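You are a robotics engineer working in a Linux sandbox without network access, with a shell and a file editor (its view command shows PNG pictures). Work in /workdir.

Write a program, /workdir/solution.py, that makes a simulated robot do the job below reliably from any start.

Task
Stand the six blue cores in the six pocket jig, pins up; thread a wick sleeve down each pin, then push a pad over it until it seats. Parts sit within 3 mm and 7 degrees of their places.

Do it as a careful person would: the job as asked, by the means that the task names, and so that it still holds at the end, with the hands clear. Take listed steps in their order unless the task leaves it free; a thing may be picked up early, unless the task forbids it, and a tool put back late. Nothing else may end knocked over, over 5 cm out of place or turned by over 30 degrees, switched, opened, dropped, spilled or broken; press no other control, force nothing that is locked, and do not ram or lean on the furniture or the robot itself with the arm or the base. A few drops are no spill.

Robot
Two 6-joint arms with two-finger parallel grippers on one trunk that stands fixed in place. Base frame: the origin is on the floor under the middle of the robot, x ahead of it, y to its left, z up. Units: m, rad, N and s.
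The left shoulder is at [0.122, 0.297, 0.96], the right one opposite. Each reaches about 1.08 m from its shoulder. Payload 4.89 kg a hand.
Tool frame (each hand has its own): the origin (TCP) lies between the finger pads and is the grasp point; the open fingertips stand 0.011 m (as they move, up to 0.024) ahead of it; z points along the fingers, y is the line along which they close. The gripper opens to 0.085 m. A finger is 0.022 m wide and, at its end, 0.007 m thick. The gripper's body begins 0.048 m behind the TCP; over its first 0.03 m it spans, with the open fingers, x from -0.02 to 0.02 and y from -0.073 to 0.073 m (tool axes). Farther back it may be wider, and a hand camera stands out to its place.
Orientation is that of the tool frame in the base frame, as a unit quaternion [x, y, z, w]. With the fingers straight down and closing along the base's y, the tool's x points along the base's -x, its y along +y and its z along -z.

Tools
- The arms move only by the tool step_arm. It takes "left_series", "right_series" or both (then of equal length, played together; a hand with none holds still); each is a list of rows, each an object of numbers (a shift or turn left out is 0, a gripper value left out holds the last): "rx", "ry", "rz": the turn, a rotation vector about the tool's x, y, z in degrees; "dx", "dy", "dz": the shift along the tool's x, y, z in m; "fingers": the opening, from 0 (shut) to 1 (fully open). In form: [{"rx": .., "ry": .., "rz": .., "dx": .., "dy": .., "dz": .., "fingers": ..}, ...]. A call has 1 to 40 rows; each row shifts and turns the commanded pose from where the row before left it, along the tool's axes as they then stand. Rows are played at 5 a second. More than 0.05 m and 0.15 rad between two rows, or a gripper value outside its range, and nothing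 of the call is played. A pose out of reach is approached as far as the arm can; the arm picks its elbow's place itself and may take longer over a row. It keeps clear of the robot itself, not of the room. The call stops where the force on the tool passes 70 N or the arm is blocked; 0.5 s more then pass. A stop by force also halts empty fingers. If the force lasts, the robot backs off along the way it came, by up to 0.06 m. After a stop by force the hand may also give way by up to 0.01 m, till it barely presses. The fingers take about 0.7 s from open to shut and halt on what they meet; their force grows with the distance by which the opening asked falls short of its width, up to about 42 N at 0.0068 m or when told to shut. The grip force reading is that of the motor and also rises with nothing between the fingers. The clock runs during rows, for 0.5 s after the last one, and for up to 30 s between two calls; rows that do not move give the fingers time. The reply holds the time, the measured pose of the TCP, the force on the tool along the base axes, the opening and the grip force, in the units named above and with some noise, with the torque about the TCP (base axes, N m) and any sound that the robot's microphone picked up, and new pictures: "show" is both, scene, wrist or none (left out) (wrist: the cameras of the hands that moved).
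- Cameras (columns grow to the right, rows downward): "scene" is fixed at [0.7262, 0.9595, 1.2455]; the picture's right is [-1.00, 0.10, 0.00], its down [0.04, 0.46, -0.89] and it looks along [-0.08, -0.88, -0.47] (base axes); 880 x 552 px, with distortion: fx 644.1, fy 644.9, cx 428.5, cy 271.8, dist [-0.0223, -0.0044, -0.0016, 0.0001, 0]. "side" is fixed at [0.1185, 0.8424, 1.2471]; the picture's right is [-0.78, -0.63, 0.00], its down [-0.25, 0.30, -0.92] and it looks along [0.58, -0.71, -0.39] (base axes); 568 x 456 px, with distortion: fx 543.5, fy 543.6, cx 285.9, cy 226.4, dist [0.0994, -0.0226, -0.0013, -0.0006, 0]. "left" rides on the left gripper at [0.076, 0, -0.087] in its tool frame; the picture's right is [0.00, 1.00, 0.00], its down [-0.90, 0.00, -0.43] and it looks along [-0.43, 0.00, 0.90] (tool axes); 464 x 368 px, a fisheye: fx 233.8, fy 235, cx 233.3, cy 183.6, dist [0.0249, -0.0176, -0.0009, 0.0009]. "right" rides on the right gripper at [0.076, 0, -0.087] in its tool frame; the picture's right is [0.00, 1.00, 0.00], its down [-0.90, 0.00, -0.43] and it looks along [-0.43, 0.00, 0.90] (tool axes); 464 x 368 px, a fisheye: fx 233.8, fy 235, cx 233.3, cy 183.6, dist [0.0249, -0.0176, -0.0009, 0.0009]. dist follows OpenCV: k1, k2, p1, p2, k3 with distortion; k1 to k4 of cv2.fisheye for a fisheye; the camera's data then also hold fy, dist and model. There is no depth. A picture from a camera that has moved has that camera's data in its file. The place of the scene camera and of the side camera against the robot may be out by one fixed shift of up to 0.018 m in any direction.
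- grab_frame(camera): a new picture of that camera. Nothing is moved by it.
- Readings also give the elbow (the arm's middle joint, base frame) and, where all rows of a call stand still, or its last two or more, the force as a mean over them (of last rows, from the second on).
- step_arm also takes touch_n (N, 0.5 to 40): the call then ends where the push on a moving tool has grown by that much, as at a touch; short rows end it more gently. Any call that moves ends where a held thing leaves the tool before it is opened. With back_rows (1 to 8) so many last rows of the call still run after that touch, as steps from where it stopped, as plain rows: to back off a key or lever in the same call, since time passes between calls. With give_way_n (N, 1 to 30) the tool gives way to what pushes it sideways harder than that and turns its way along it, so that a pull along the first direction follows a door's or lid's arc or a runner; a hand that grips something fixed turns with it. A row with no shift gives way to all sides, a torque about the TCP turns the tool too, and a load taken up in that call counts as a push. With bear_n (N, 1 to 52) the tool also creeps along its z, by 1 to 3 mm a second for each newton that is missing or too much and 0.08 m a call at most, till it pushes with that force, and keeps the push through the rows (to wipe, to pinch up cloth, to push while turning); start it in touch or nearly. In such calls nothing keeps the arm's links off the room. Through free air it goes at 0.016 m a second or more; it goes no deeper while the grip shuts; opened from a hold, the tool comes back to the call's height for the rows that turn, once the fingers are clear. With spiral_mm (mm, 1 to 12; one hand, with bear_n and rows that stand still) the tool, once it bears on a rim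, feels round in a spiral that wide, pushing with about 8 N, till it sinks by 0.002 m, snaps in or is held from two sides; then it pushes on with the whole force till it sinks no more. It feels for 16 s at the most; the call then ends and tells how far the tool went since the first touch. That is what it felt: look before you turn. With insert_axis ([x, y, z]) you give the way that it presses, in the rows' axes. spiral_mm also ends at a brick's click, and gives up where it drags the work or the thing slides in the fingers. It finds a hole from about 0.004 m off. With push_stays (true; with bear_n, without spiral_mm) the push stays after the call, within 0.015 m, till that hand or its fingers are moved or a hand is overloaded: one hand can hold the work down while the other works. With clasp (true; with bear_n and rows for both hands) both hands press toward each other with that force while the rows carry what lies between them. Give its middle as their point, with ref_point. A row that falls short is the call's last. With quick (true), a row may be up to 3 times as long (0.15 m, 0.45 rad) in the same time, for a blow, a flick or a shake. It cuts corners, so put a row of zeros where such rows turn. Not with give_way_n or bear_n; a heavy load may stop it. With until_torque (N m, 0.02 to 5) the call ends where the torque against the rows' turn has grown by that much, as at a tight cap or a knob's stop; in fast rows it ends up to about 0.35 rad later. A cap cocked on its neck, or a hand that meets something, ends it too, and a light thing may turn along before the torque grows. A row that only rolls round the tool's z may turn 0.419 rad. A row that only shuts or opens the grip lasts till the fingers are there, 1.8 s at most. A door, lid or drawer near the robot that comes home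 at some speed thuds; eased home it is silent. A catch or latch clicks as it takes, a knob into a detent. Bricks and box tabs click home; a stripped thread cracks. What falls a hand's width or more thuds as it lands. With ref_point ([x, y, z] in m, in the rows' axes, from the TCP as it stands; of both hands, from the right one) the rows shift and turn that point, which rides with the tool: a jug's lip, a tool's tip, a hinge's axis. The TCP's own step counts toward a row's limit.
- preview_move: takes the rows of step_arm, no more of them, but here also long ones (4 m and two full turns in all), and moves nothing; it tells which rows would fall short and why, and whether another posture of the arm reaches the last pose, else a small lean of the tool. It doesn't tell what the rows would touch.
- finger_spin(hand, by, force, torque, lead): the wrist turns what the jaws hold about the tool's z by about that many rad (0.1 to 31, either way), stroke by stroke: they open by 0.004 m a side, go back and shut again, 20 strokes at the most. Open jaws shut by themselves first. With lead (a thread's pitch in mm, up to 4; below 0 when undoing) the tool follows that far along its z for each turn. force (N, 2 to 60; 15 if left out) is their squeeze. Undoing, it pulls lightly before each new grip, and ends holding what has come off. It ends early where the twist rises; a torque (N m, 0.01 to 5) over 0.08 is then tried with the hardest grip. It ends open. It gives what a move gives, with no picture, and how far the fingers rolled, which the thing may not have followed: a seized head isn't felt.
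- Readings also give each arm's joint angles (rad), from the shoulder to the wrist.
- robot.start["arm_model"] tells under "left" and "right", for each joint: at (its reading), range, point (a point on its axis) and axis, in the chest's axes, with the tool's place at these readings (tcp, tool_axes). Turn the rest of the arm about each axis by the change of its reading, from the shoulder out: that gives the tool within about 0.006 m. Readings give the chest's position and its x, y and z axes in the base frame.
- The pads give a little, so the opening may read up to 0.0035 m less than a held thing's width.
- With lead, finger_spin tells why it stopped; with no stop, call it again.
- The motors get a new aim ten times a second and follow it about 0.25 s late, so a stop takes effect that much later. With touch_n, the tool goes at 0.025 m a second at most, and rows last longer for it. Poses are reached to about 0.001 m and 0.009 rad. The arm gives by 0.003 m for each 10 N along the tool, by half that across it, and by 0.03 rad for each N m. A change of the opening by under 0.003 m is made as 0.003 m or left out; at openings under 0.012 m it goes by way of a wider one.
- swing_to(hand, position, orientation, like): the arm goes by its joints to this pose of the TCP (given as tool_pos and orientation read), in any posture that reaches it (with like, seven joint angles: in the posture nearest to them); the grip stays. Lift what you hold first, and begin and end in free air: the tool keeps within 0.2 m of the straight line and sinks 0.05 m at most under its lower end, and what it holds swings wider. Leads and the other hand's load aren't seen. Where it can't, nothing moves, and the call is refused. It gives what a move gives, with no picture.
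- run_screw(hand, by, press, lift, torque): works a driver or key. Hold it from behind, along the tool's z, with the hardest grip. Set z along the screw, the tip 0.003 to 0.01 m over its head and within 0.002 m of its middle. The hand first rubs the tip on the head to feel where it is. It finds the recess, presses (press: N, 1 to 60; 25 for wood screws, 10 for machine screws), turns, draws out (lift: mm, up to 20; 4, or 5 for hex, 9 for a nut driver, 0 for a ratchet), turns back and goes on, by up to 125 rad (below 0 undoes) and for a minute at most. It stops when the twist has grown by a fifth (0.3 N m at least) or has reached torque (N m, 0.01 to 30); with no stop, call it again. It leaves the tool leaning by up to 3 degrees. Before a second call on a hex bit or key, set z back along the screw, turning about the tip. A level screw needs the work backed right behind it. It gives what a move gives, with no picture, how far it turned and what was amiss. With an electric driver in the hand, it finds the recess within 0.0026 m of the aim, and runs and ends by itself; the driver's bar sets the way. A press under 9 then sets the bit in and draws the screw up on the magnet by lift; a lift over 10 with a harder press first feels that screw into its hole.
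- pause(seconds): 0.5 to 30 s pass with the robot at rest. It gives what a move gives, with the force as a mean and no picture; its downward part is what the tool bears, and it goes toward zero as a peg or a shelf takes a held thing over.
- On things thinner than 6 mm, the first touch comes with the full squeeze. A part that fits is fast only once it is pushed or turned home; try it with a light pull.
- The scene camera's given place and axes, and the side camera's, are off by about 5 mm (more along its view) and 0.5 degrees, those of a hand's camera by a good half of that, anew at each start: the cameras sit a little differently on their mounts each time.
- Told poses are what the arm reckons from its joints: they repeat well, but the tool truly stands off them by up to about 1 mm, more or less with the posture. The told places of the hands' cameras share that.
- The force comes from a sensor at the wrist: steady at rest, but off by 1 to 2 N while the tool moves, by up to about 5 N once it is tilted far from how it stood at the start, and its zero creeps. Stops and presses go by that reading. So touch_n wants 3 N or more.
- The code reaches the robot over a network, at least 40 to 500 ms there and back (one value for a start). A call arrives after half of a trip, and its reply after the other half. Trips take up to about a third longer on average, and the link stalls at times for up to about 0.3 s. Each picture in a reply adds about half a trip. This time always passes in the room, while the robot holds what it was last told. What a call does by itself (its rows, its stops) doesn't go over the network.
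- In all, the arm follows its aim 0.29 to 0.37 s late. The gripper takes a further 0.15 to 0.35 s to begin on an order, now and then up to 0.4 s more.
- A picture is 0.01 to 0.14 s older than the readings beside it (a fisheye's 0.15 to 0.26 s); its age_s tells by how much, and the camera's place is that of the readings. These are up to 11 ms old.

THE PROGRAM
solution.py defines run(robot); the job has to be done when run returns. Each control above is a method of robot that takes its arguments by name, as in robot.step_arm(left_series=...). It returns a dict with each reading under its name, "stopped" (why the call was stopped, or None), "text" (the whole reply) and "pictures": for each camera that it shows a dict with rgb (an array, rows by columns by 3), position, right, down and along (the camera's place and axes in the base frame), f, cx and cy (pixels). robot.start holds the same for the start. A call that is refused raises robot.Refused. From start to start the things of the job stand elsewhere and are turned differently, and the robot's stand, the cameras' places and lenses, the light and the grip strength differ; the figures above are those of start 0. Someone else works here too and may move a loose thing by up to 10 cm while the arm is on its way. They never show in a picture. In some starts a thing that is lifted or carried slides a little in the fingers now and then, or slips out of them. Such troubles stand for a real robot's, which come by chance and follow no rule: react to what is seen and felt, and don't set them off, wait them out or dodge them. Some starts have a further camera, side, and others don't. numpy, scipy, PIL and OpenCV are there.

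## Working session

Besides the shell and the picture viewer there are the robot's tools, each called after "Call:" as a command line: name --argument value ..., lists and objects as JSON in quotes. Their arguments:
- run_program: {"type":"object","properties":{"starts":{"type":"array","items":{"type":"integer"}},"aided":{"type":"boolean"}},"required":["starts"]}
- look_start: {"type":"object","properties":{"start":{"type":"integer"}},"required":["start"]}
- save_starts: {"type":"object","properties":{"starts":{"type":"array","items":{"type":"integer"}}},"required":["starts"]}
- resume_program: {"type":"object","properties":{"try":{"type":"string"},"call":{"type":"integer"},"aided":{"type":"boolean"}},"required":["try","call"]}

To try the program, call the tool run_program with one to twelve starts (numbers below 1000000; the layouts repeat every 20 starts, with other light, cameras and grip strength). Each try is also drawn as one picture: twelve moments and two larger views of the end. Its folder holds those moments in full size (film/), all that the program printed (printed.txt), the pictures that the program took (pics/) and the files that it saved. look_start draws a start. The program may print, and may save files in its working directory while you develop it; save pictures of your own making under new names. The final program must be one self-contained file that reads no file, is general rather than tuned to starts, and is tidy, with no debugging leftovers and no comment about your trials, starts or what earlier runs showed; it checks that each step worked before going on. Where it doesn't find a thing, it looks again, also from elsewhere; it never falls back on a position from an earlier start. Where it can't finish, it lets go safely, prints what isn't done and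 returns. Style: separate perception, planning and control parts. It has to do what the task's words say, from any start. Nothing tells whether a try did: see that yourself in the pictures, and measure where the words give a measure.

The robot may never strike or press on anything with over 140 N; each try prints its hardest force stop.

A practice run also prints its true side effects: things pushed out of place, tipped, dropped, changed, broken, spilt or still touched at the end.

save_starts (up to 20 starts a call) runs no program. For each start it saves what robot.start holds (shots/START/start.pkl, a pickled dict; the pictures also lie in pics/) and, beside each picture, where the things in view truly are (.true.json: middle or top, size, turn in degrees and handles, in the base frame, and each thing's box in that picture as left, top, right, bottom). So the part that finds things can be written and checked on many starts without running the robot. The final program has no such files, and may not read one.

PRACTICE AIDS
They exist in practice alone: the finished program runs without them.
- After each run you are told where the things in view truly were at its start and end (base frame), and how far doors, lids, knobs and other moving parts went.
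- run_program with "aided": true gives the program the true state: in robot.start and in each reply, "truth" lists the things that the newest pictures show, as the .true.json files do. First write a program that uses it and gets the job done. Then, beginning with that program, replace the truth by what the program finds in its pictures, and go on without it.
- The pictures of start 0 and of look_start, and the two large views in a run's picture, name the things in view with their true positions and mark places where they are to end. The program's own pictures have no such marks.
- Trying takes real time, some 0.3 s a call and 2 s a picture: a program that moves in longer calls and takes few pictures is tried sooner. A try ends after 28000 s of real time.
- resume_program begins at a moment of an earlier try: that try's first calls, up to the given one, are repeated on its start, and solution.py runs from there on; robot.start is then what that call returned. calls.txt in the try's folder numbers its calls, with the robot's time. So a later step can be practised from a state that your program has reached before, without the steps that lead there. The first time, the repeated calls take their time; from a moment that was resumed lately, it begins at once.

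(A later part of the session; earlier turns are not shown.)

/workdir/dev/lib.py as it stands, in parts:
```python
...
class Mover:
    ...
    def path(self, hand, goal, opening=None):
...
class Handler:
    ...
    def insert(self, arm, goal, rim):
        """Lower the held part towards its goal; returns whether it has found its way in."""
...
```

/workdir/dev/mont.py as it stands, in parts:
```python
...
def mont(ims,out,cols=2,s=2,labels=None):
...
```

Call:
run_program --starts '[400,401,402,403,404,405,406,407,408,409]' --aided false

```text
start 400: the program ran to its end; ended at 1450 s after 404 calls; force stops 0; side effects: none; picture: runs/024_start400/film.png
truly, at the start (base frame, m): blue core middle [0.725, 0.467, 0.773], turned 110.0 degrees; long wick sleeve middle [0.71, 0.253, 0.776], turned -83.0 degrees; blue core middle [0.74, 0.413, 0.773], turned 106.0 degrees; long wick sleeve middle [0.714, 0.22, 0.776], turned -83.0 degrees; blue core middle [0.756, 0.359, 0.773], turned 100.0 degrees; long wick sleeve middle [0.717, 0.186, 0.776], turned -83.0 degrees; blue core middle [0.816, 0.493, 0.773], turned -75.0 degrees; long wick sleeve middle [0.721, 0.152, 0.776], turned -83.0 degrees; blue core middle [0.831, 0.439, 0.773], turned -80.0 degrees; long wick sleeve middle [0.725, 0.118, 0.776], turned -83.0 degrees; blue core middle [0.847, 0.385, 0.773], turned -72.0 degrees; long wick sleeve middle [0.729, 0.084, 0.776], turned -83.0 degrees; bored pad middle [0.751, 0.014, 0.769], turned -89.0 degrees; bored pad middle [0.681, -0.107, 0.769], turned -91.0 degrees; bored pad middle [0.76, -0.051, 0.769], turned 137.0 degrees; bored pad middle [0.801, -0.196, 0.769], turned 148.0 degrees
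truly, at the end (base frame, m): blue core middle [0.84, 0.232, 0.806], turned -90.0 degrees; blue core middle [0.84, 0.136, 0.806], turned -90.0 degrees; blue core middle [0.84, 0.04, 0.806], turned -90.0 degrees; blue core middle [0.84, 0.28, 0.806], turned -90.0 degrees; blue core middle [0.84, 0.184, 0.806], turned -90.0 degrees; blue core middle [0.84, 0.088, 0.806], turned -90.0 degrees; bored pad middle [0.84, 0.232, 0.822], turned 93.0 degrees; bored pad middle [0.84, 0.04, 0.822], turned 88.0 degrees; bored pad middle [0.84, 0.184, 0.822], turned -90.0 degrees; bored pad middle [0.84, 0.28, 0.822], turned 91.0 degrees; bored pad middle [0.84, 0.136, 0.822], turned -90.0 degrees; bored pad middle [0.84, 0.088, 0.822], turned 90.0 degrees
All six cores stand in the jig, each with its sleeve and pad.

start 401: the program ran to its end; ended at 1468 s after 413 calls; force stops 0; side effects: none; picture: runs/024_start401/film.png
truly, at the start (base frame, m): blue core middle [0.764, 0.386, 0.773], turned 111.0 degrees; long wick sleeve middle [0.684, 0.128, 0.776], turned -90.0 degrees; blue core middle [0.78, 0.333, 0.773], turned 107.0 degrees; long wick sleeve middle [0.684, 0.094, 0.776], turned -90.0 degrees; blue core middle [0.796, 0.279, 0.773], turned 100.0 degrees; long wick sleeve middle [0.684, 0.06, 0.776], turned -90.0 degrees; blue core middle [0.855, 0.413, 0.773], turned -75.0 degrees; long wick sleeve middle [0.685, 0.026, 0.776], turned -90.0 degrees; blue core middle [0.871, 0.36, 0.773], turned -80.0 degrees; long wick sleeve middle [0.685, -0.008, 0.776], turned -90.0 degrees; blue core middle [0.887, 0.306, 0.773], turned -71.0 degrees; long wick sleeve middle [0.685, -0.042, 0.776], turned -90.0 degrees; bored pad middle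 [0.714, -0.144, 0.769], turned 16.0 degrees; bored pad middle [0.778, -0.292, 0.769], turned 38.0 degrees; bored pad middle [0.705, -0.396, 0.769], turned 12.0 degrees; bored pad middle [0.807, -0.134, 0.769], turned 33.0 degrees
truly, at the end (base frame, m): blue core middle [0.79, 0.131, 0.806], turned -90.0 degrees; long wick sleeve middle [0.79, 0.036, 0.823], turned -94.0 degrees; blue core middle [0.79, 0.036, 0.806], turned -90.0 degrees; long wick sleeve middle [0.79, -0.012, 0.823], turned -95.0 degrees; blue core middle [0.79, -0.06, 0.806], turned -90.0 degrees; long wick sleeve middle [0.79, -0.061, 0.823], turned -91.0 degrees; blue core middle [0.79, 0.179, 0.806], turned -90.0 degrees; blue core middle [0.79, 0.084, 0.806], turned -90.0 degrees; long wick sleeve middle [0.79, 0.084, 0.823], turned -94.0 degrees; blue core middle [0.79, -0.012, 0.806], turned -90.0 degrees; long wick sleeve middle [0.79, 0.131, 0.823], turned -92.0 degrees; bored pad middle [0.79, 0.131, 0.822], turned -90.0 degrees; bored pad middle [0.79, -0.012, 0.822], turned 90.0 degrees; bored pad middle [0.79, -0.06, 0.822], turned 90.0 degrees; bored pad middle [0.79, 0.084, 0.822], turned 92.0 degrees; bored pad middle [0.79, 0.036, 0.822], turned -90.0 degrees
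All six cores stand in the jig, each with its sleeve and pad.

start 402: the program ran to its end; ended at 1416 s after 405 calls; force stops 0; side effects: none; picture: runs/024_start402/film.png
truly, at the start (base frame, m): blue core middle [0.612, 0.421, 0.773], turned 100.0 degrees; long wick sleeve middle [0.66, 0.05, 0.776], turned -85.0 degrees; blue core middle [0.617, 0.365, 0.773], turned 96.0 degrees; long wick sleeve middle [0.664, 0.016, 0.776], turned -85.0 degrees; blue core middle [0.623, 0.309, 0.773], turned 89.0 degrees; long wick sleeve middle [0.667, -0.018, 0.776], turned -85.0 degrees; blue core middle [0.706, 0.43, 0.773], turned -86.0 degrees; long wick sleeve middle [0.67, -0.052, 0.776], turned -85.0 degrees; blue core middle [0.712, 0.374, 0.773], turned -91.0 degrees; long wick sleeve middle [0.673, -0.086, 0.776], turned -85.0 degrees; blue core middle [0.717, 0.318, 0.773], turned -82.0 degrees; long wick sleeve middle [0.676, -0.12, 0.776], turned -85.0 degrees; bored pad middle [0.672, -0.381, 0.769], turned -167.0 degrees; bored pad middle [0.623, 0.188, 0.769], turned 167.0 degrees; bored pad middle [0.591, 0.131, 0.769], turned 52.0 degrees; bored pad middle [0.679, 0.192, 0.769], turned -48.0 degrees
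truly, at the end (base frame, m): blue core middle [0.74, 0.132, 0.806], turned -90.0 degrees; blue core middle [0.74, 0.035, 0.806], turned -90.0 degrees; long wick sleeve middle [0.74, 0.132, 0.823], turned -81.0 degrees; blue core middle [0.74, -0.061, 0.806], turned -90.0 degrees; blue core middle [0.74, 0.083, 0.806], turned -90.0 degrees; blue core middle [0.74, -0.013, 0.806], turned -90.0 degrees; blue core middle [0.74, 0.179, 0.806], turned -90.0 degrees; bored pad middle [0.74, 0.132, 0.822], turned -89.0 degrees; bored pad middle [0.74, 0.083, 0.822], turned 90.0 degrees; bored pad middle [0.74, 0.035, 0.822], turned -90.0 degrees; bored pad middle [0.74, -0.013, 0.822], turned 88.0 degrees; bored pad middle [0.74, -0.061, 0.822], turned 91.0 degrees; bored pad middle [0.74, 0.179, 0.822], turned 90.0 degrees; shallow core tray middle [0.664, 0.369, 0.767], turned -85.0 degrees
Setback: a sleeve has slipped out of the right hand.
All six cores stand in the jig, each with its sleeve and pad.

start 403: the program ran to its end; ended at 1489 s after 431 calls; force stops 0; side effects: none; picture: runs/024_start403/film.png
truly, at the start (base frame, m): blue core middle [0.72, 0.518, 0.773], turned 104.0 degrees; long wick sleeve middle [0.653, 0.245, 0.776], turned -100.0 degrees; blue core middle [0.73, 0.463, 0.773], turned 100.0 degrees; long wick sleeve middle [0.647, 0.212, 0.776], turned -100.0 degrees; blue core middle [0.739, 0.408, 0.773], turned 94.0 degrees; long wick sleeve middle [0.641, 0.178, 0.776], turned -100.0 degrees; blue core middle [0.814, 0.534, 0.773], turned -82.0 degrees; long wick sleeve middle [0.636, 0.145, 0.776], turned -100.0 degrees; blue core middle [0.823, 0.479, 0.773], turned -87.0 degrees; long wick sleeve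 middle [0.63, 0.111, 0.776], turned -100.0 degrees; blue core middle [0.833, 0.424, 0.773], turned -78.0 degrees; long wick sleeve middle [0.624, 0.078, 0.776], turned -100.0 degrees; bored pad middle [0.651, -0.028, 0.769], turned 19.0 degrees; bored pad middle [0.717, -0.057, 0.769], turned 109.0 degrees; bored pad middle [0.812, -0.24, 0.769], turned -150.0 degrees; bored pad middle [0.877, 0.187, 0.769], turned -5.0 degrees
truly, at the end (base frame, m): blue core middle [0.79, 0.232, 0.806], turned -90.0 degrees; blue core middle [0.79, 0.136, 0.806], turned -90.0 degrees; blue core middle [0.79, 0.039, 0.806], turned -90.0 degrees; blue core middle [0.79, 0.28, 0.806], turned -90.0 degrees; blue core middle [0.79, 0.184, 0.806], turned -90.0 degrees; blue core middle [0.79, 0.088, 0.806], turned -90.0 degrees; bored pad middle [0.79, 0.232, 0.822], turned 90.0 degrees; bored pad middle [0.79, 0.28, 0.822], turned -94.0 degrees; bored pad middle [0.79, 0.136, 0.822], turned -90.0 degrees; bored pad middle [0.79, 0.039, 0.822], turned -90.0 degrees; bored pad middle [0.79, 0.088, 0.822], turned -91.0 degrees; bored pad middle [0.79, 0.184, 0.822], turned -90.0 degrees
Setback: a pad seems to have moved.
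Setback: a pad is not where it was seen.
All six cores stand in the jig, each with its sleeve and pad.

start 404: the program ran to its end; ended at 1230 s after 365 calls; force stops 0; side effects: none; picture: runs/024_start404/film.png
truly, at the start (base frame, m): blue core middle [0.712, 0.428, 0.773], turned 84.0 degrees; long wick sleeve middle [0.694, 0.148, 0.776], turned -92.0 degrees; blue core middle [0.701, 0.372, 0.773], turned 80.0 degrees; long wick sleeve middle [0.693, 0.114, 0.776], turned -92.0 degrees; blue core middle [0.691, 0.317, 0.773], turned 73.0 degrees; long wick sleeve middle [0.692, 0.08, 0.776], turned -92.0 degrees; blue core middle [0.805, 0.41, 0.773], turned -102.0 degrees; long wick sleeve middle [0.691, 0.046, 0.776], turned -92.0 degrees; blue core middle [0.794, 0.355, 0.773], turned -107.0 degrees; long wick sleeve middle [0.689, 0.012, 0.776], turned -92.0 degrees; blue core middle [0.784, 0.3, 0.773], turned -98.0 degrees; long wick sleeve middle [0.688, -0.022, 0.776], turned -92.0 degrees; bored pad middle [0.688, -0.225, 0.769], turned 35.0 degrees; bored pad middle [0.654, -0.102, 0.769], turned -148.0 degrees; bored pad middle [0.628, 0.005, 0.769], turned 117.0 degrees; bored pad middle [0.625, 0.096, 0.769], turned 22.0 degrees
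truly, at the end (base frame, m): blue core middle [0.79, 0.18, 0.806], turned -90.0 degrees; long wick sleeve middle [0.79, 0.036, 0.823], turned -91.0 degrees; blue core middle [0.79, 0.084, 0.806], turned -89.0 degrees; long wick sleeve middle [0.79, -0.012, 0.823], turned -99.0 degrees; blue core middle [0.79, -0.012, 0.806], turned -90.0 degrees; blue core middle [0.79, 0.132, 0.806], turned -90.0 degrees; long wick sleeve middle [0.79, 0.18, 0.823], turned -97.0 degrees; blue core middle [0.79, 0.036, 0.806], turned -90.0 degrees; long wick sleeve middle [0.79, 0.084, 0.823], turned -98.0 degrees; blue core middle [0.79, -0.06, 0.806], turned -90.0 degrees; long wick sleeve middle [0.79, 0.132, 0.823], turned -98.0 degrees; bored pad middle [0.79, 0.084, 0.822], turned 90.0 degrees; bored pad middle [0.79, 0.132, 0.822], turned 91.0 degrees; bored pad middle [0.79, 0.18, 0.822], turned -91.0 degrees; bored pad middle [0.79, -0.06, 0.822], turned -87.0 degrees; bored pad middle [0.79, -0.012, 0.822], turned 91.0 degrees
All six cores stand in the jig, each with its sleeve and pad.

start 405: the program ran to its end; ended at 1275 s after 370 calls; force stops 0; side effects: none; picture: runs/024_start405/film.png
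truly, at the start (base frame, m): blue core middle [0.744, 0.408, 0.773], turned 97.0 degrees; long wick sleeve middle [0.691, 0.122, 0.776], turned -101.0 degrees; blue core middle [0.746, 0.352, 0.773], turned 92.0 degrees; long wick sleeve middle [0.685, 0.089, 0.776], turned -101.0 degrees; blue core middle [0.748, 0.296, 0.773], turned 86.0 degrees; long wick sleeve middle [0.679, 0.056, 0.776], turned -101.0 degrees; blue core middle [0.838, 0.411, 0.773], turned -89.0 degrees; long wick sleeve middle [0.672, 0.022, 0.776], turned -101.0 degrees; blue core middle [0.841, 0.355, 0.773], turned -94.0 degrees; long wick sleeve middle [0.666, -0.011, 0.776], turned -101.0 degrees; blue core middle [0.843, 0.3, 0.773], turned -86.0 degrees; long wick sleeve middle [0.66, -0.045, 0.776], turned -101.0 degrees; bored pad middle [0.642, -0.282, 0.769], turned -46.0 degrees; bored pad middle [0.589, -0.199, 0.769], turned -103.0 degrees; bored pad middle [0.787, -0.383, 0.769], turned -115.0 degrees; bored pad middle [0.719, -0.261, 0.769], turned -85.0 degrees
truly, at the end (base frame, m): blue core middle [0.79, 0.132, 0.806], turned -90.0 degrees; long wick sleeve middle [0.79, -0.012, 0.823], turned -111.0 degrees; blue core middle [0.79, 0.036, 0.806], turned -90.0 degrees; blue core middle [0.79, -0.06, 0.806], turned -90.0 degrees; long wick sleeve middle [0.791, 0.179, 0.823], turned -108.0 degrees; blue core middle [0.79, 0.18, 0.806], turned -90.0 degrees; long wick sleeve middle [0.79, 0.132, 0.823], turned -100.0 degrees; blue core middle [0.79, 0.084, 0.806], turned -90.0 degrees; long wick sleeve middle [0.79, 0.084, 0.823], turned -103.0 degrees; blue core middle [0.79, -0.012, 0.806], turned -90.0 degrees; long wick sleeve middle [0.79, 0.036, 0.823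], turned -100.0 degrees; bored pad middle [0.79, 0.036, 0.822], turned -89.0 degrees; bored pad middle [0.79, 0.132, 0.822], turned 89.0 degrees; bored pad middle [0.79, -0.012, 0.822], turned 89.0 degrees; bored pad middle [0.79, 0.084, 0.822], turned 89.0 degrees; bored pad middle [0.79, -0.06, 0.822], turned 88.0 degrees
All six cores stand in the jig, each with its sleeve and pad.

start 406: the program ran to its end; ended at 1530 s after 422 calls; force stops 0; side effects: none; picture: runs/024_start406/film.png
truly, at the start (base frame, m): blue core middle [0.871, 0.412, 0.773], turned 90.0 degrees; long wick sleeve middle [0.775, 0.145, 0.776], turned -90.0 degrees; blue core middle [0.867, 0.357, 0.773], turned 86.0 degrees; long wick sleeve middle [0.775, 0.111, 0.776], turned -90.0 degrees; blue core middle [0.863, 0.301, 0.773], turned 79.0 degrees; blue core middle [0.966, 0.405, 0.773], turned -96.0 degrees; long wick sleeve middle [0.775, 0.043, 0.776], turned -90.0 degrees; blue core middle [0.962, 0.35, 0.773], turned -101.0 degrees; long wick sleeve middle [0.775, 0.009, 0.776], turned -90.0 degrees; blue core middle [0.957, 0.294, 0.773], turned -92.0 degrees; long wick sleeve middle [0.775, -0.025, 0.776], turned -90.0 degrees; bored pad middle [0.834, 0.076, 0.769], turned -136.0 degrees; bored pad middle [0.716, 0.112, 0.769], turned -93.0 degrees; bored pad middle [0.87, -0.345, 0.769], turned -131.0 degrees; bored pad middle [0.704, -0.092, 0.769], turned 159.0 degrees; bored pad middle [0.766, -0.11, 0.769], turned 118.0 degrees
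truly, at the end (base frame, m): blue core middle [0.89, 0.179, 0.806], turned -90.0 degrees; long wick sleeve middle [0.89, -0.012, 0.823], turned -90.0 degrees; blue core middle [0.89, 0.131, 0.806], turned -90.0 degrees; long wick sleeve middle [0.89, 0.083, 0.823], turned -88.0 degrees; blue core middle [0.89, 0.084, 0.806], turned -90.0 degrees; blue core middle [0.89, 0.036, 0.806], turned -90.0 degrees; long wick sleeve middle [0.89, 0.132, 0.823], turned -91.0 degrees; blue core middle [0.89, -0.012, 0.806], turned -90.0 degrees; long wick sleeve middle [0.89, -0.06, 0.823], turned -90.0 degrees; blue core middle [0.89, -0.06, 0.806], turned -90.0 degrees; long wick sleeve middle [0.89, 0.036, 0.823], turned -87.0 degrees; bored pad middle [0.89, -0.06, 0.822], turned 88.0 degrees; bored pad middle [0.89, -0.012, 0.822], turned 90.0 degrees; bored pad middle [0.89, 0.131, 0.822], turned 89.0 degrees; bored pad middle [0.89, 0.036, 0.822], turned 89.0 degrees; bored pad middle [0.89, 0.179, 0.822], turned -90.0 degrees
Setback: no pad is within reach.
All six cores stand in the jig, each with its sleeve and pad.

start 407: the program ran to its end; ended at 1406 s after 383 calls; force stops 0; side effects: none; picture: runs/024_start407/film.png
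truly, at the start (base frame, m): blue core middle [0.743, 0.377, 0.773], turned 112.0 degrees; blue core middle [0.76, 0.323, 0.773], turned 108.0 degrees; blue core middle [0.777, 0.27, 0.773], turned 101.0 degrees; blue core middle [0.834, 0.405, 0.773], turned -74.0 degrees; blue core middle [0.85, 0.351, 0.773], turned -79.0 degrees; blue core middle [0.867, 0.298, 0.773], turned -71.0 degrees; bored pad middle [0.794, 0.031, 0.772], turned 80.0 degrees; bored pad middle [0.776, -0.188, 0.769], turned -3.0 degrees; bored pad middle [0.805, -0.361, 0.769], turned -66.0 degrees; bored pad middle [0.667, 0.034, 0.769], turned 68.0 degrees; bored pad middle [0.771, -0.078, 0.769], turned -171.0 degrees; bored pad middle [0.674, -0.268, 0.769], turned -78.0 degrees; shallow core tray middle [0.805, 0.337, 0.767], turned -73.0 degrees; wick holder middle [0.725, 0.06, 0.766], turned -90.0 degrees; sample stand middle [0.845, -0.204, 0.806], turned -90.0 degrees
truly, at the end (base frame, m): blue core middle [0.84, 0.132, 0.806], turned -90.0 degrees; long wick sleeve middle [0.84, 0.036, 0.823], turned -92.0 degrees; blue core middle [0.84, 0.036, 0.806], turned -90.0 degrees; long wick sleeve middle [0.84, -0.012, 0.823], turned -90.0 degrees; blue core middle [0.84, -0.06, 0.806], turned -90.0 degrees; blue core middle [0.84, 0.179, 0.806], turned -90.0 degrees; blue core middle [0.84, 0.084, 0.806], turned -90.0 degrees; blue core middle [0.84, -0.012, 0.806], turned -90.0 degrees; long wick sleeve middle [0.84, 0.083, 0.823], turned -91.0 degrees; bored pad middle [0.84, 0.179, 0.822], turned -90.0 degrees; bored pad middle [0.84, 0.084, 0.822], turned -91.0 degrees; bored pad middle [0.84, -0.012, 0.822], turned 90.0 degrees; bored pad middle [0.84, -0.06, 0.822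], turned -90.0 degrees; bored pad middle [0.84, 0.132, 0.822], turned -90.0 degrees; bored pad middle [0.84, 0.036, 0.822], turned 92.0 degrees
truly, parts that move: middle second parts cabinet drawer slides from 0 (shut) to 125 (open) mm: 0 at the start, 0 to 0 on the way, 0 at the end; middle left parts cabinet drawer slides from 0 (shut) to 125 (open) mm: 0 at the start, 0 to 0 on the way, 0 at the end; bottom left parts cabinet drawer slides from 0 (shut) to 125 (open) mm: 0 at the start, 0 to 0 on the way, 0 at the end; belt stop key slides from 0 (shut) to 5 (open) mm: -0 at the start, -0 to -0 on the way, -0 at the end; counter zero key slides from 0 (shut) to 5 (open) mm: -0 at the start, -0 to -0 on the way, -0 at the end
All six cores stand in the jig, each with its sleeve and pad.

start 408: the program ran to its end; ended at 1412 s after 403 calls; force stops 0; side effects: none; picture: runs/024_start408/film.png
truly, at the start (base frame, m): blue core middle [0.663, 0.424, 0.773], turned 94.0 degrees; long wick sleeve middle [0.603, 0.11, 0.776], turned -93.0 degrees; blue core middle [0.663, 0.368, 0.773], turned 90.0 degrees; long wick sleeve middle [0.601, 0.076, 0.776], turned -93.0 degrees; blue core middle [0.662, 0.312, 0.773], turned 83.0 degrees; long wick sleeve middle [0.599, 0.042, 0.776], turned -93.0 degrees; blue core middle [0.758, 0.423, 0.773], turned -92.0 degrees; long wick sleeve middle [0.597, 0.008, 0.776], turned -93.0 degrees; blue core middle [0.757, 0.367, 0.773], turned -97.0 degrees; long wick sleeve middle [0.595, -0.026, 0.776], turned -93.0 degrees; blue core middle [0.757, 0.311, 0.773], turned -88.0 degrees; long wick sleeve middle [0.593, -0.06, 0.776], turned -93.0 degrees; bored pad middle [0.615, -0.164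, 0.769], turned -167.0 degrees; bored pad middle [0.613, -0.293, 0.769], turned -6.0 degrees; bored pad middle [0.533, 0.092, 0.769], turned 163.0 degrees; bored pad middle [0.726, -0.119, 0.769], turned 16.0 degrees
truly, at the end (base frame, m): blue core middle [0.69, 0.132, 0.806], turned -90.0 degrees; long wick sleeve middle [0.69, -0.012, 0.823], turned -95.0 degrees; blue core middle [0.69, 0.036, 0.806], turned -89.0 degrees; long wick sleeve middle [0.69, -0.06, 0.823], turned -96.0 degrees; blue core middle [0.69, -0.06, 0.806], turned -90.0 degrees; long wick sleeve middle [0.69, 0.18, 0.823], turned -100.0 degrees; blue core middle [0.69, 0.18, 0.806], turned -90.0 degrees; long wick sleeve middle [0.69, 0.132, 0.823], turned -102.0 degrees; blue core middle [0.69, 0.084, 0.806], turned -90.0 degrees; long wick sleeve middle [0.69, 0.084, 0.823], turned -95.0 degrees; blue core middle [0.69, -0.012, 0.806], turned -90.0 degrees; long wick sleeve middle [0.69, 0.036, 0.823], turned -87.0 degrees; bored pad middle [0.69, 0.18, 0.822], turned 89.0 degrees; bored pad middle [0.69, -0.012, 0.822], turned 92.0 degrees; bored pad middle [0.69, -0.06, 0.822], turned -90.0 degrees; bored pad middle [0.69, 0.084, 0.822], turned 89.0 degrees
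Setback: the pad is missing from pocket 1.
All six cores stand in the jig, each with its sleeve and pad.

start 409: the program ran to its end; ended at 1453 s after 405 calls; force stops 0; side effects: none; picture: runs/024_start409/film.png
truly, at the start (base frame, m): blue core middle [0.813, 0.47, 0.773], turned 103.0 degrees; long wick sleeve middle [0.776, 0.253, 0.776], turned -108.0 degrees; blue core middle [0.822, 0.415, 0.773], turned 99.0 degrees; long wick sleeve middle [0.765, 0.221, 0.776], turned -108.0 degrees; blue core middle [0.83, 0.36, 0.773], turned 92.0 degrees; blue core middle [0.907, 0.485, 0.773], turned -83.0 degrees; long wick sleeve middle [0.745, 0.156, 0.776], turned -108.0 degrees; blue core middle [0.915, 0.429, 0.773], turned -88.0 degrees; blue core middle [0.924, 0.374, 0.773], turned -79.0 degrees; bored pad middle [0.705, -0.115, 0.769], turned 50.0 degrees; bored pad middle [0.805, -0.14, 0.769], turned -100.0 degrees; bored pad middle [0.769, 0.005, 0.769], turned 83.0 degrees; bored pad middle [0.984, 0.146, 0.769], turned 118.0 degrees; bored pad middle [0.756, -0.31, 0.769], turned -128.0 degrees; bored pad middle [0.905, -0.08, 0.769], turned 142.0 degrees; wick holder middle [0.75, 0.172, 0.766], turned -108.0 degrees
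truly, at the end (base frame, m): blue core middle [0.89, 0.133, 0.806], turned -90.0 degrees; long wick sleeve middle [0.89, 0.037, 0.823], turned -133.0 degrees; blue core middle [0.89, 0.085, 0.806], turned -90.0 degrees; long wick sleeve middle [0.89, 0.133, 0.823], turned -106.0 degrees; blue core middle [0.89, -0.01, 0.806], turned -90.0 degrees; blue core middle [0.89, 0.229, 0.806], turned -90.0 degrees; long wick sleeve middle [0.89, 0.23, 0.823], turned -107.0 degrees; blue core middle [0.89, 0.181, 0.806], turned -90.0 degrees; blue core middle [0.89, 0.037, 0.806], turned -90.0 degrees; bored pad middle [0.89, 0.085, 0.822], turned 91.0 degrees; bored pad middle [0.89, 0.133, 0.822], turned 89.0 degrees; bored pad middle [0.89, 0.181, 0.822], turned -88.0 degrees; bored pad middle [0.89, -0.01, 0.822], turned 91.0 degrees; bored pad middle [0.89, 0.229, 0.822], turned -89.0 degrees; bored pad middle [0.89, 0.037, 0.822], turned 89.0 degrees
truly, parts that move: middle right parts cabinet drawer slides from 0 (shut) to 125 (open) mm: 0 at the start, 0 to 0 on the way, 0 at the end
All six cores stand in the jig, each with its sleeve and pad.
```

View /workdir/runs/024_start402/film.png

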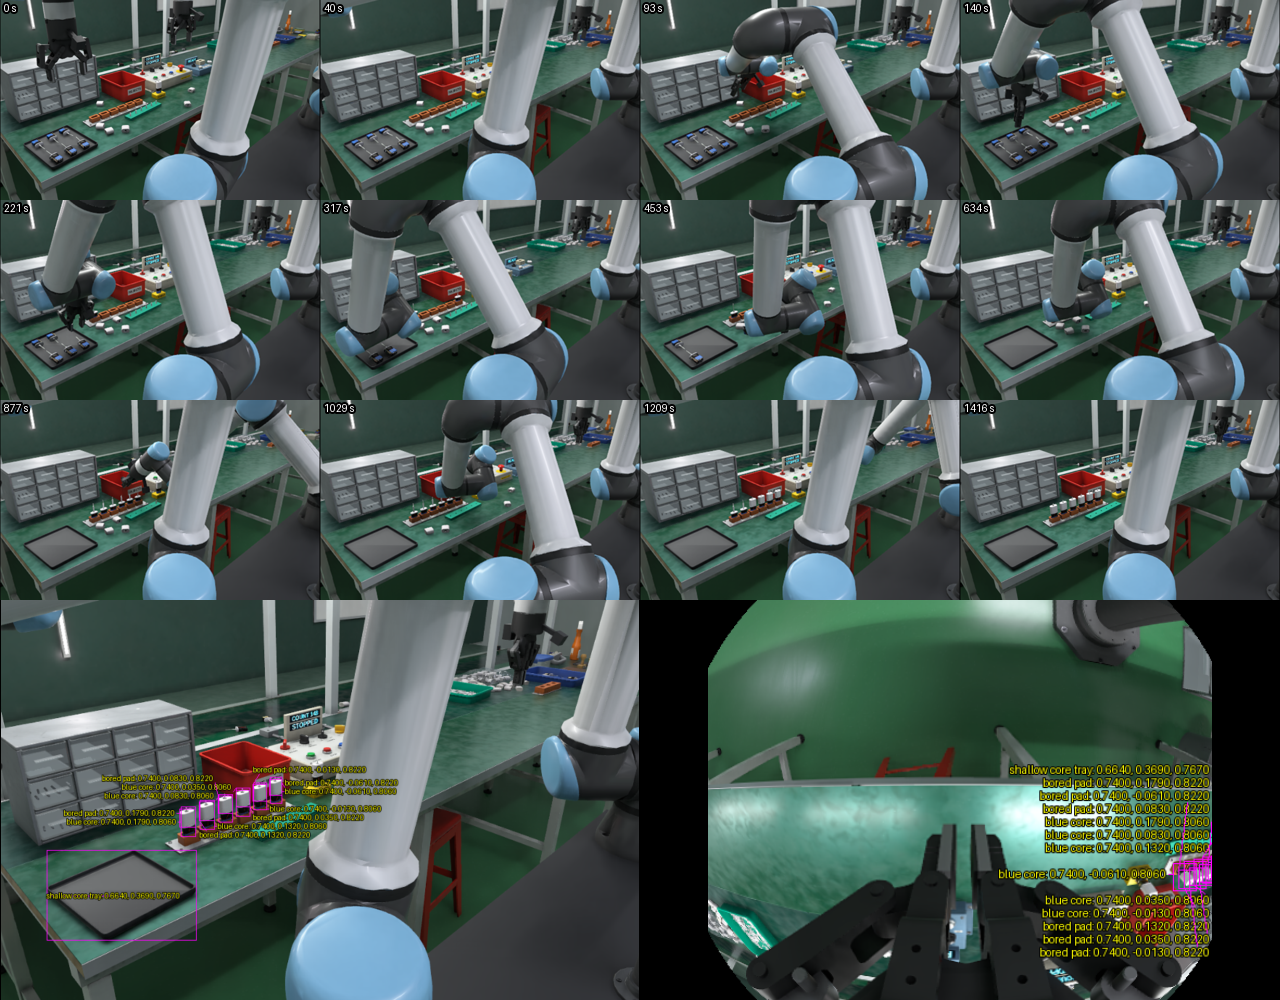

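```bash
cd /workdir/runs/024_start402; ls; ls film | head -30; ls pics | wc -l; ls pics | head; head -20 calls.txt; cat printed.txt; cat ../../dev/mont.py
```

```text
calls.txt
film
film.png
pics
printed.txt
solution.py
00_0s.png
01_40s.png
02_93s.png
03_140s.png
04_221s.png
05_317s.png
06_453s.png
07_634s.png
08_877s.png
09_1029s.png
10_1209s.png
11_1416s.png
400
000_left.json
000_left.png
000_right.json
000_right.png
000_scene.json
000_scene.png
000_side.json
000_side.png
002_left.json
002_left.png
1 4.1 s step_arm
2 6.6 s step_arm
3 11.5 s step_arm
4 15.2 s step_arm
5 18.0 s step_arm
6 21.9 s step_arm
7 27.3 s step_arm
8 30.0 s step_arm
9 32.6 s step_arm
10 35.2 s step_arm
11 39.8 s step_arm
12 46.0 s step_arm
13 50.3 s step_arm
14 53.2 s step_arm
15 57.1 s step_arm
16 62.3 s step_arm
17 65.0 s step_arm
18 67.5 s step_arm
19 86.8 s step_arm
20 93.2 s step_arm
Setback: a sleeve has slipped out of the right hand.
All six cores stand in the jig, each with its sleeve and pad.
import sys,cv2,numpy as np
def mont(ims,out,cols=2,s=2,labels=None):
    ims=[cv2.resize(i,None,fx=s,fy=s,interpolation=cv2.INTER_CUBIC) if s!=1 else i.copy() for i in ims]
    h=max(i.shape[0] for i in ims);w=max(i.shape[1] for i in ims)
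    rows=(len(ims)+cols-1)//cols
    M=np.zeros((rows*h,cols*w,3),np.uint8)
    for k,i in enumerate(ims):
        M[k//cols*h:k//cols*h+i.shape[0],k%cols*w:k%cols*w+i.shape[1]]=i
        if labels: cv2.putText(M,str(labels[k]),(k%cols*w+3,k//cols*h+14),0,0.45,(0,255,255),1)
    cv2.imwrite(out,M)
if __name__=='__main__':
    mont([cv2.imread(f) for f in sys.argv[4:]],sys.argv[1],int(sys.argv[2]),float(sys.argv[3]),[f.split('/')[-1] for f in sys.argv[4:]])
```

```bash
cd /workdir; cat runs/024_start402/pics/002_left.json; cat > dev/t_verify.py <<'EOF'
"""crops of each pocket: last frontal picture with a bare sleeve is found by time order; top view at the end"""
import sys,glob,json,cv2,numpy as np,os
sys.path.insert(0,'/workdir/dev')
from mont import mont
def load(j):
    d=json.load(open(j)); return d
def proj(d,P):
    R=np.array([d['right'],d['down'],d['along']]).T
    l=(np.asarray(P)-d['position'])@R
    r=np.hypot(l[...,0],l[...,1])+1e-12; a=np.arctan2(r,l[...,2])
    s=a*np.polyval([*d['dist'][::-1],1.0],a**2)/r
    return l[...,:2]*s[...,None]*[d['f'],d['fy']]+[d['cx'],d['cy']]
def crop(j,d,P,half,size=110):
    im=cv2.imread(j[:-5]+'.png'); eye=np.array(d['position']); s=(P-eye)/np.linalg.norm(P-eye)
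    right=np.cross(s,[0,0,1.]); right/=np.linalg.norm(right); down=np.cross(s,right)
    t=np.linspace(-half,half,size)
    px=proj(d,P+t[None,:,None]*right+t[:,None,None]*down).astype(np.float32)
    return cv2.remap(im,px[...,0],px[...,1],cv2.INTER_CUBIC)
if __name__=='__main__':
    out=sys.argv[1]; rows=[];labels=[]
    for a in sys.argv[2:]:
        run,x,y0=a.split(':'); x=float(x);y0=float(y0)
        js=sorted(glob.glob(f'/workdir/runs/{run}/pics/*_left.json')+glob.glob(f'/workdir/runs/{run}/pics/*_right.json'),key=os.path.basename)
        ds=[load(j) for j in js]
        front=[];top=[]
        for k in range(6):
            P=np.array([x,y0+0.048*k,0.786])
            def aimed(d,T,lead):
                line=np.array(d['along'])-lead*np.array(d['down']); line/=np.linalg.norm(line)
                v=T-d['position']; return np.linalg.norm(np.cross(v,line))<0.005 and v@line>0
            f=[i for i,d in enumerate(ds) if aimed(d,P+[0,0,0.03],0.3)]
            t=[i for i,d in enumerate(ds) if aimed(d,P+[0,0,0.05],0.25)]
            s=[i for i in f if i<t[0]-2]
            # the frontal looks before the pad: core, then sleeve (the last one)
            i=s[-1]
            front.append((crop(js[i],ds[i],P+[0,0,0.03],0.035),os.path.basename(js[i])[:3]))
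            top.append((crop(js[t[-1]],ds[t[-1]],P+[0,0,0.05],0.018),os.path.basename(js[t[-1]])[:3]))
        for n,(im,l) in enumerate(front+top):
            rows.append(im); labels.append(run[-3:] if n==0 else '')
    mont(rows,out,12,1,labels)
EOF
python3 dev/t_verify.py /tmp/v1.png 024_start400:0.84:0.04 024_start401:0.79:-0.06 024_start402:0.74:-0.061 024_start403:0.79:0.04 024_start404:0.79:-0.06 024_start405:0.79:-0.06 024_start406:0.89:-0.06 024_start407:0.84:-0.06 024_start408:0.69:-0.06 024_start409:0.89:-0.011
```

```text
{"position": [0.5582, 0.22, 1.0761], "right": [-0.002, 1.0, 0.0023], "down": [0.704, -0.0002, 0.7102], "along": [0.7102, 0.003, -0.704], "f": 233.8, "cx": 233.3, "cy": 183.6, "fy": 235.0, "dist": [0.0249, -0.0176, -0.0009, 0.0009], "model": "fisheye", "age_s": 0.218}
```

View /tmp/v1.png

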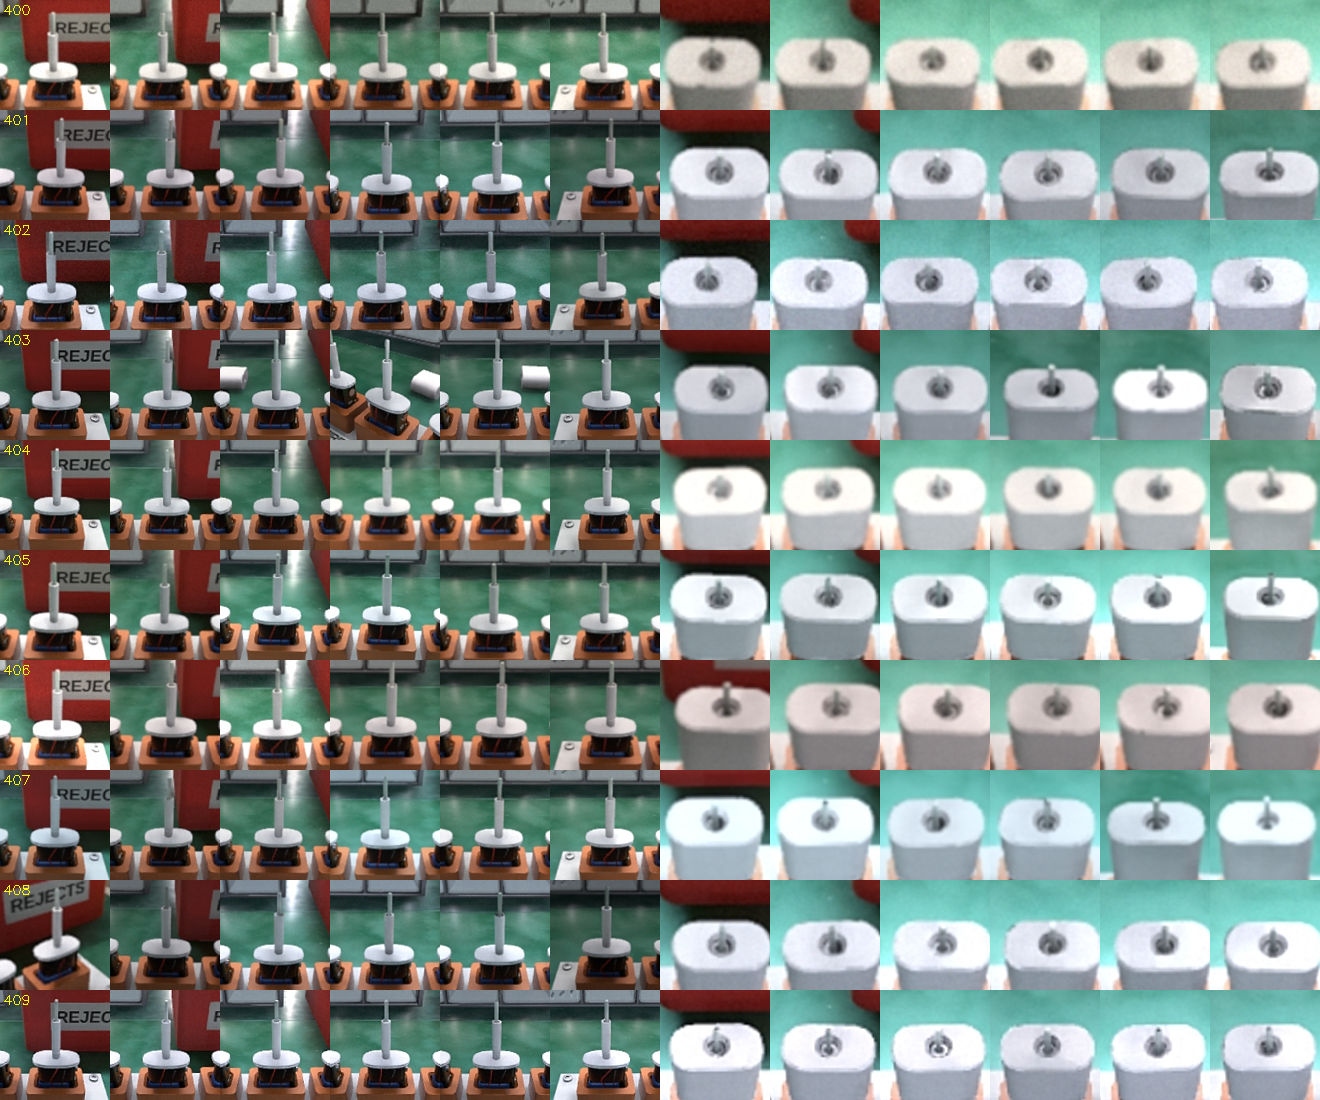

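```bash
cd /workdir; python3 - <<'EOF'
import sys,glob,os,json,numpy as np
sys.path.insert(0,'dev')
from t_verify import *
run='024_start408'
js=sorted(glob.glob(f'/workdir/runs/{run}/pics/*_left.json')+glob.glob(f'/workdir/runs/{run}/pics/*_right.json'),key=os.path.basename)
T={int(l.split()[0]):l.split()[1] for l in open(f'runs/{run}/calls.txt')}
for j in js:
    n=int(os.path.basename(j)[:3])
    if n>215:
        d=load(j); print(os.path.basename(j)[:-5],T[n],np.round(d['position'],3),np.round(d['along'],2))
EOF
```

```text
218_left 783.6 [ 0.612 -0.06   0.984] [ 0.43 -0.   -0.9 ]
222_left 793.4 [ 0.59  -0.061  0.884] [ 0.96  0.   -0.29]
224_left 799.6 [0.522 0.04  0.929] [ 0.43  0.   -0.9 ]
228_left 814.4 [0.613 0.178 0.983] [ 0.43  0.   -0.9 ]
232_left 828.6 [0.589 0.18  0.883] [ 0.96 -0.   -0.29]
233_left 830.4 [0.525 0.11  0.928] [ 0.43  0.   -0.9 ]
238_left 843.6 [ 0.615 -0.013  0.982] [ 0.43  0.   -0.91]
240_left 855.0 [ 0.613 -0.012  0.982] [ 0.43  0.   -0.91]
242_left 862.5 [ 0.613 -0.013  0.982] [ 0.43  0.   -0.9 ]
246_left 878.2 [ 0.589 -0.013  0.883] [ 0.96  0.   -0.29]
248_right 887.3 [ 0.572 -0.06   0.908] [ 0.22  0.61 -0.76]
250_right 891.2 [0.523 0.009 0.908] [ 0.65 -0.   -0.76]
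251_right 894.9 [0.571 0.076 0.908] [ 0.23 -0.61 -0.76]
252_right 896.4 [0.519 0.008 0.926] [ 0.43 -0.   -0.9 ]
256_right 910.8 [0.614 0.131 0.982] [ 0.43 -0.   -0.9 ]
260_right 923.1 [0.589 0.132 0.882] [ 0.96  0.   -0.28]
261_right 926.9 [ 0.518 -0.027  0.927] [ 0.43  0.   -0.9 ]
266_right 943.8 [0.613 0.082 0.982] [ 0.43  0.01 -0.9 ]
268_right 946.7 [0.613 0.084 0.982] [ 0.43 -0.01 -0.9 ]
272_right 959.0 [0.589 0.083 0.884] [ 0.96 -0.   -0.29]
273_right 965.4 [ 0.567 -0.128  0.907] [ 0.23  0.61 -0.76]
274_right 968.4 [ 0.519 -0.06   0.908] [ 0.65  0.   -0.76]
275_right 974.1 [0.567 0.01  0.908] [ 0.22 -0.62 -0.76]
276_right 980.1 [ 0.515 -0.061  0.928] [ 0.43  0.   -0.9 ]
281_right 997.1 [0.613 0.036 0.982] [ 0.43 -0.   -0.9 ]
285_right 1011.2 [0.589 0.036 0.882] [ 0.96 -0.   -0.28]
287_left 1020.9 [ 0.509 -0.034  0.901] [ 0.22  0.61 -0.76]
288_left 1025.8 [0.46  0.033 0.9  ] [ 0.65  0.01 -0.76]
289_left 1029.4 [0.508 0.103 0.9  ] [ 0.22 -0.61 -0.76]
290_left 1033.2 [ 0.423 -0.026  0.834] [ 0.83  0.46 -0.33]
295_left 1049.8 [ 0.425 -0.026  0.835] [ 0.82  0.46 -0.33]
296_left 1058.0 [0.663 0.132 0.997] [ 0.34 -0.   -0.94]
298_left 1062.1 [0.662 0.131 0.979] [ 0.34  0.   -0.94]
302_left 1075.7 [0.615 0.131 0.91 ] [ 0.82  0.   -0.57]
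303_left 1078.4 [0.617 0.131 0.958] [ 0.71  0.   -0.7 ]
308_left 1095.2 [0.506 0.024 0.899] [ 0.22  0.61 -0.76]
310_left 1103.4 [0.459 0.092 0.901] [ 0.65  0.   -0.76]
311_left 1107.0 [0.506 0.16  0.9  ] [ 0.23 -0.61 -0.76]
312_left 1111.7 [0.57  0.211 0.834] [-0.28 -0.9  -0.33]
317_left 1122.7 [0.569 0.211 0.836] [-0.28 -0.9  -0.33]
318_left 1131.6 [ 0.66  -0.061  1.004] [ 0.34  0.   -0.94]
322_left 1140.8 [ 0.539 -0.061  0.916] [ 0.96 -0.   -0.28]
323_left 1142.3 [ 0.566 -0.147  0.916] [ 0.79  0.55 -0.28]
324_left 1150.6 [0.566 0.025 0.915] [ 0.79 -0.55 -0.29]
326_left 1155.1 [ 0.655 -0.152  0.935] [ 0.23  0.61 -0.76]
327_left 1157.6 [ 0.593 -0.061  0.936] [ 0.65  0.   -0.76]
328_left 1161.7 [0.655 0.032 0.934] [ 0.22 -0.61 -0.76]
329_left 1163.2 [0.599 0.028 1.026] [ 0.26  0.   -0.96]
330_left 1167.5 [0.598 0.21  1.025] [ 0.27  0.   -0.96]
331_left 1171.2 [0.599 0.39  1.025] [ 0.27 -0.01 -0.96]
332_left 1174.9 [0.708 0.349 1.026] [ 0.27 -0.   -0.96]
334_right 1187.6 [ 0.598 -0.14   1.025] [ 0.26 -0.   -0.96]
335_right 1189.2 [ 0.598 -0.322  1.024] [ 0.27  0.   -0.96]
336_right 1190.9 [ 0.598 -0.48   1.025] [ 0.27 -0.   -0.96]
338_left 1199.5 [0.558 0.009 0.912] [ 0.22  0.61 -0.76]
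340_left 1203.7 [0.509 0.077 0.913] [ 0.65 -0.   -0.76]
341_left 1207.4 [0.555 0.146 0.912] [ 0.23 -0.61 -0.76]
342_left 1208.7 [ 0.488 -0.006  0.846] [ 0.7   0.63 -0.33]
346_left 1222.7 [ 0.488 -0.005  0.846] [ 0.71  0.62 -0.33]
347_left 1225.2 [ 0.665 -0.06   0.999] [ 0.34 -0.   -0.94]
349_left 1231.0 [ 0.664 -0.061  0.98 ] [ 0.34 -0.   -0.94]
353_left 1246.1 [ 0.539 -0.062  0.916] [ 0.96  0.01 -0.28]
354_left 1255.7 [ 0.616 -0.06   0.958] [ 0.71 -0.   -0.7 ]
361_right 1275.3 [ 0.589 -0.233  0.9  ] [ 0.22  0.61 -0.76]
362_right 1279.1 [ 0.542 -0.164  0.901] [ 0.64 -0.   -0.76]
363_right 1280.7 [ 0.589 -0.096  0.901] [ 0.22 -0.61 -0.76]
364_right 1282.2 [ 0.588 -0.044  0.845] [ 0.2  -0.89 -0.42]
368_right 1297.1 [ 0.587 -0.046  0.844] [ 0.2  -0.89 -0.41]
370_right 1302.8 [0.653 0.179 0.996] [ 0.42  0.   -0.91]
372_right 1310.9 [0.652 0.179 0.98 ] [ 0.41 -0.   -0.91]
377_right 1332.2 [0.614 0.179 0.91 ] [ 0.83  0.   -0.56]
378_right 1333.4 [0.617 0.18  0.958] [ 0.71  0.   -0.7 ]
383_right 1350.9 [ 0.595 -0.301  0.9  ] [ 0.22  0.61 -0.76]
384_right 1352.6 [ 0.547 -0.232  0.901] [ 0.65 -0.   -0.76]
385_right 1360.7 [ 0.595 -0.164  0.9  ] [ 0.22 -0.61 -0.76]
386_right 1363.0 [ 0.511 -0.293  0.834] [ 0.82  0.46 -0.33]
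390_right 1373.4 [ 0.512 -0.294  0.834] [ 0.82  0.47 -0.33]
391_right 1377.8 [0.665 0.083 1.   ] [ 0.34 -0.   -0.94]
394_right 1386.2 [0.664 0.083 0.98 ] [ 0.34 -0.   -0.94]
398_right 1395.1 [0.614 0.082 0.911] [ 0.82  0.   -0.57]
399_right 1397.3 [0.616 0.085 0.958] [ 0.71 -0.   -0.7 ]Traceback (most recent call last):
  File "<stdin>", line 10, in <module>
KeyError: 404
```

```bash
cd /workdir/runs/024_start408/pics; python3 ../../../dev/mont.py /tmp/m.png 3 1 312_left.png 317_left.png 318_left.png 322_left.png 327_left.png 329_left.png 340_left.png 347_left.png 353_left.png; sed -n 310,325p ../calls.txt
```

```text
310 1103.4 s step_arm
311 1107.0 s step_arm
312 1111.7 s step_arm
313 1116.0 s step_arm
314 1117.5 s step_arm
315 1119.3 s step_arm
316 1120.4 s step_arm
317 1122.7 s step_arm
318 1131.6 s step_arm
319 1134.5 s step_arm
320 1135.6 s step_arm
321 1139.3 s step_arm
322 1140.8 s step_arm
323 1142.3 s step_arm
324 1150.6 s step_arm
325 1152.9 s step_arm
```

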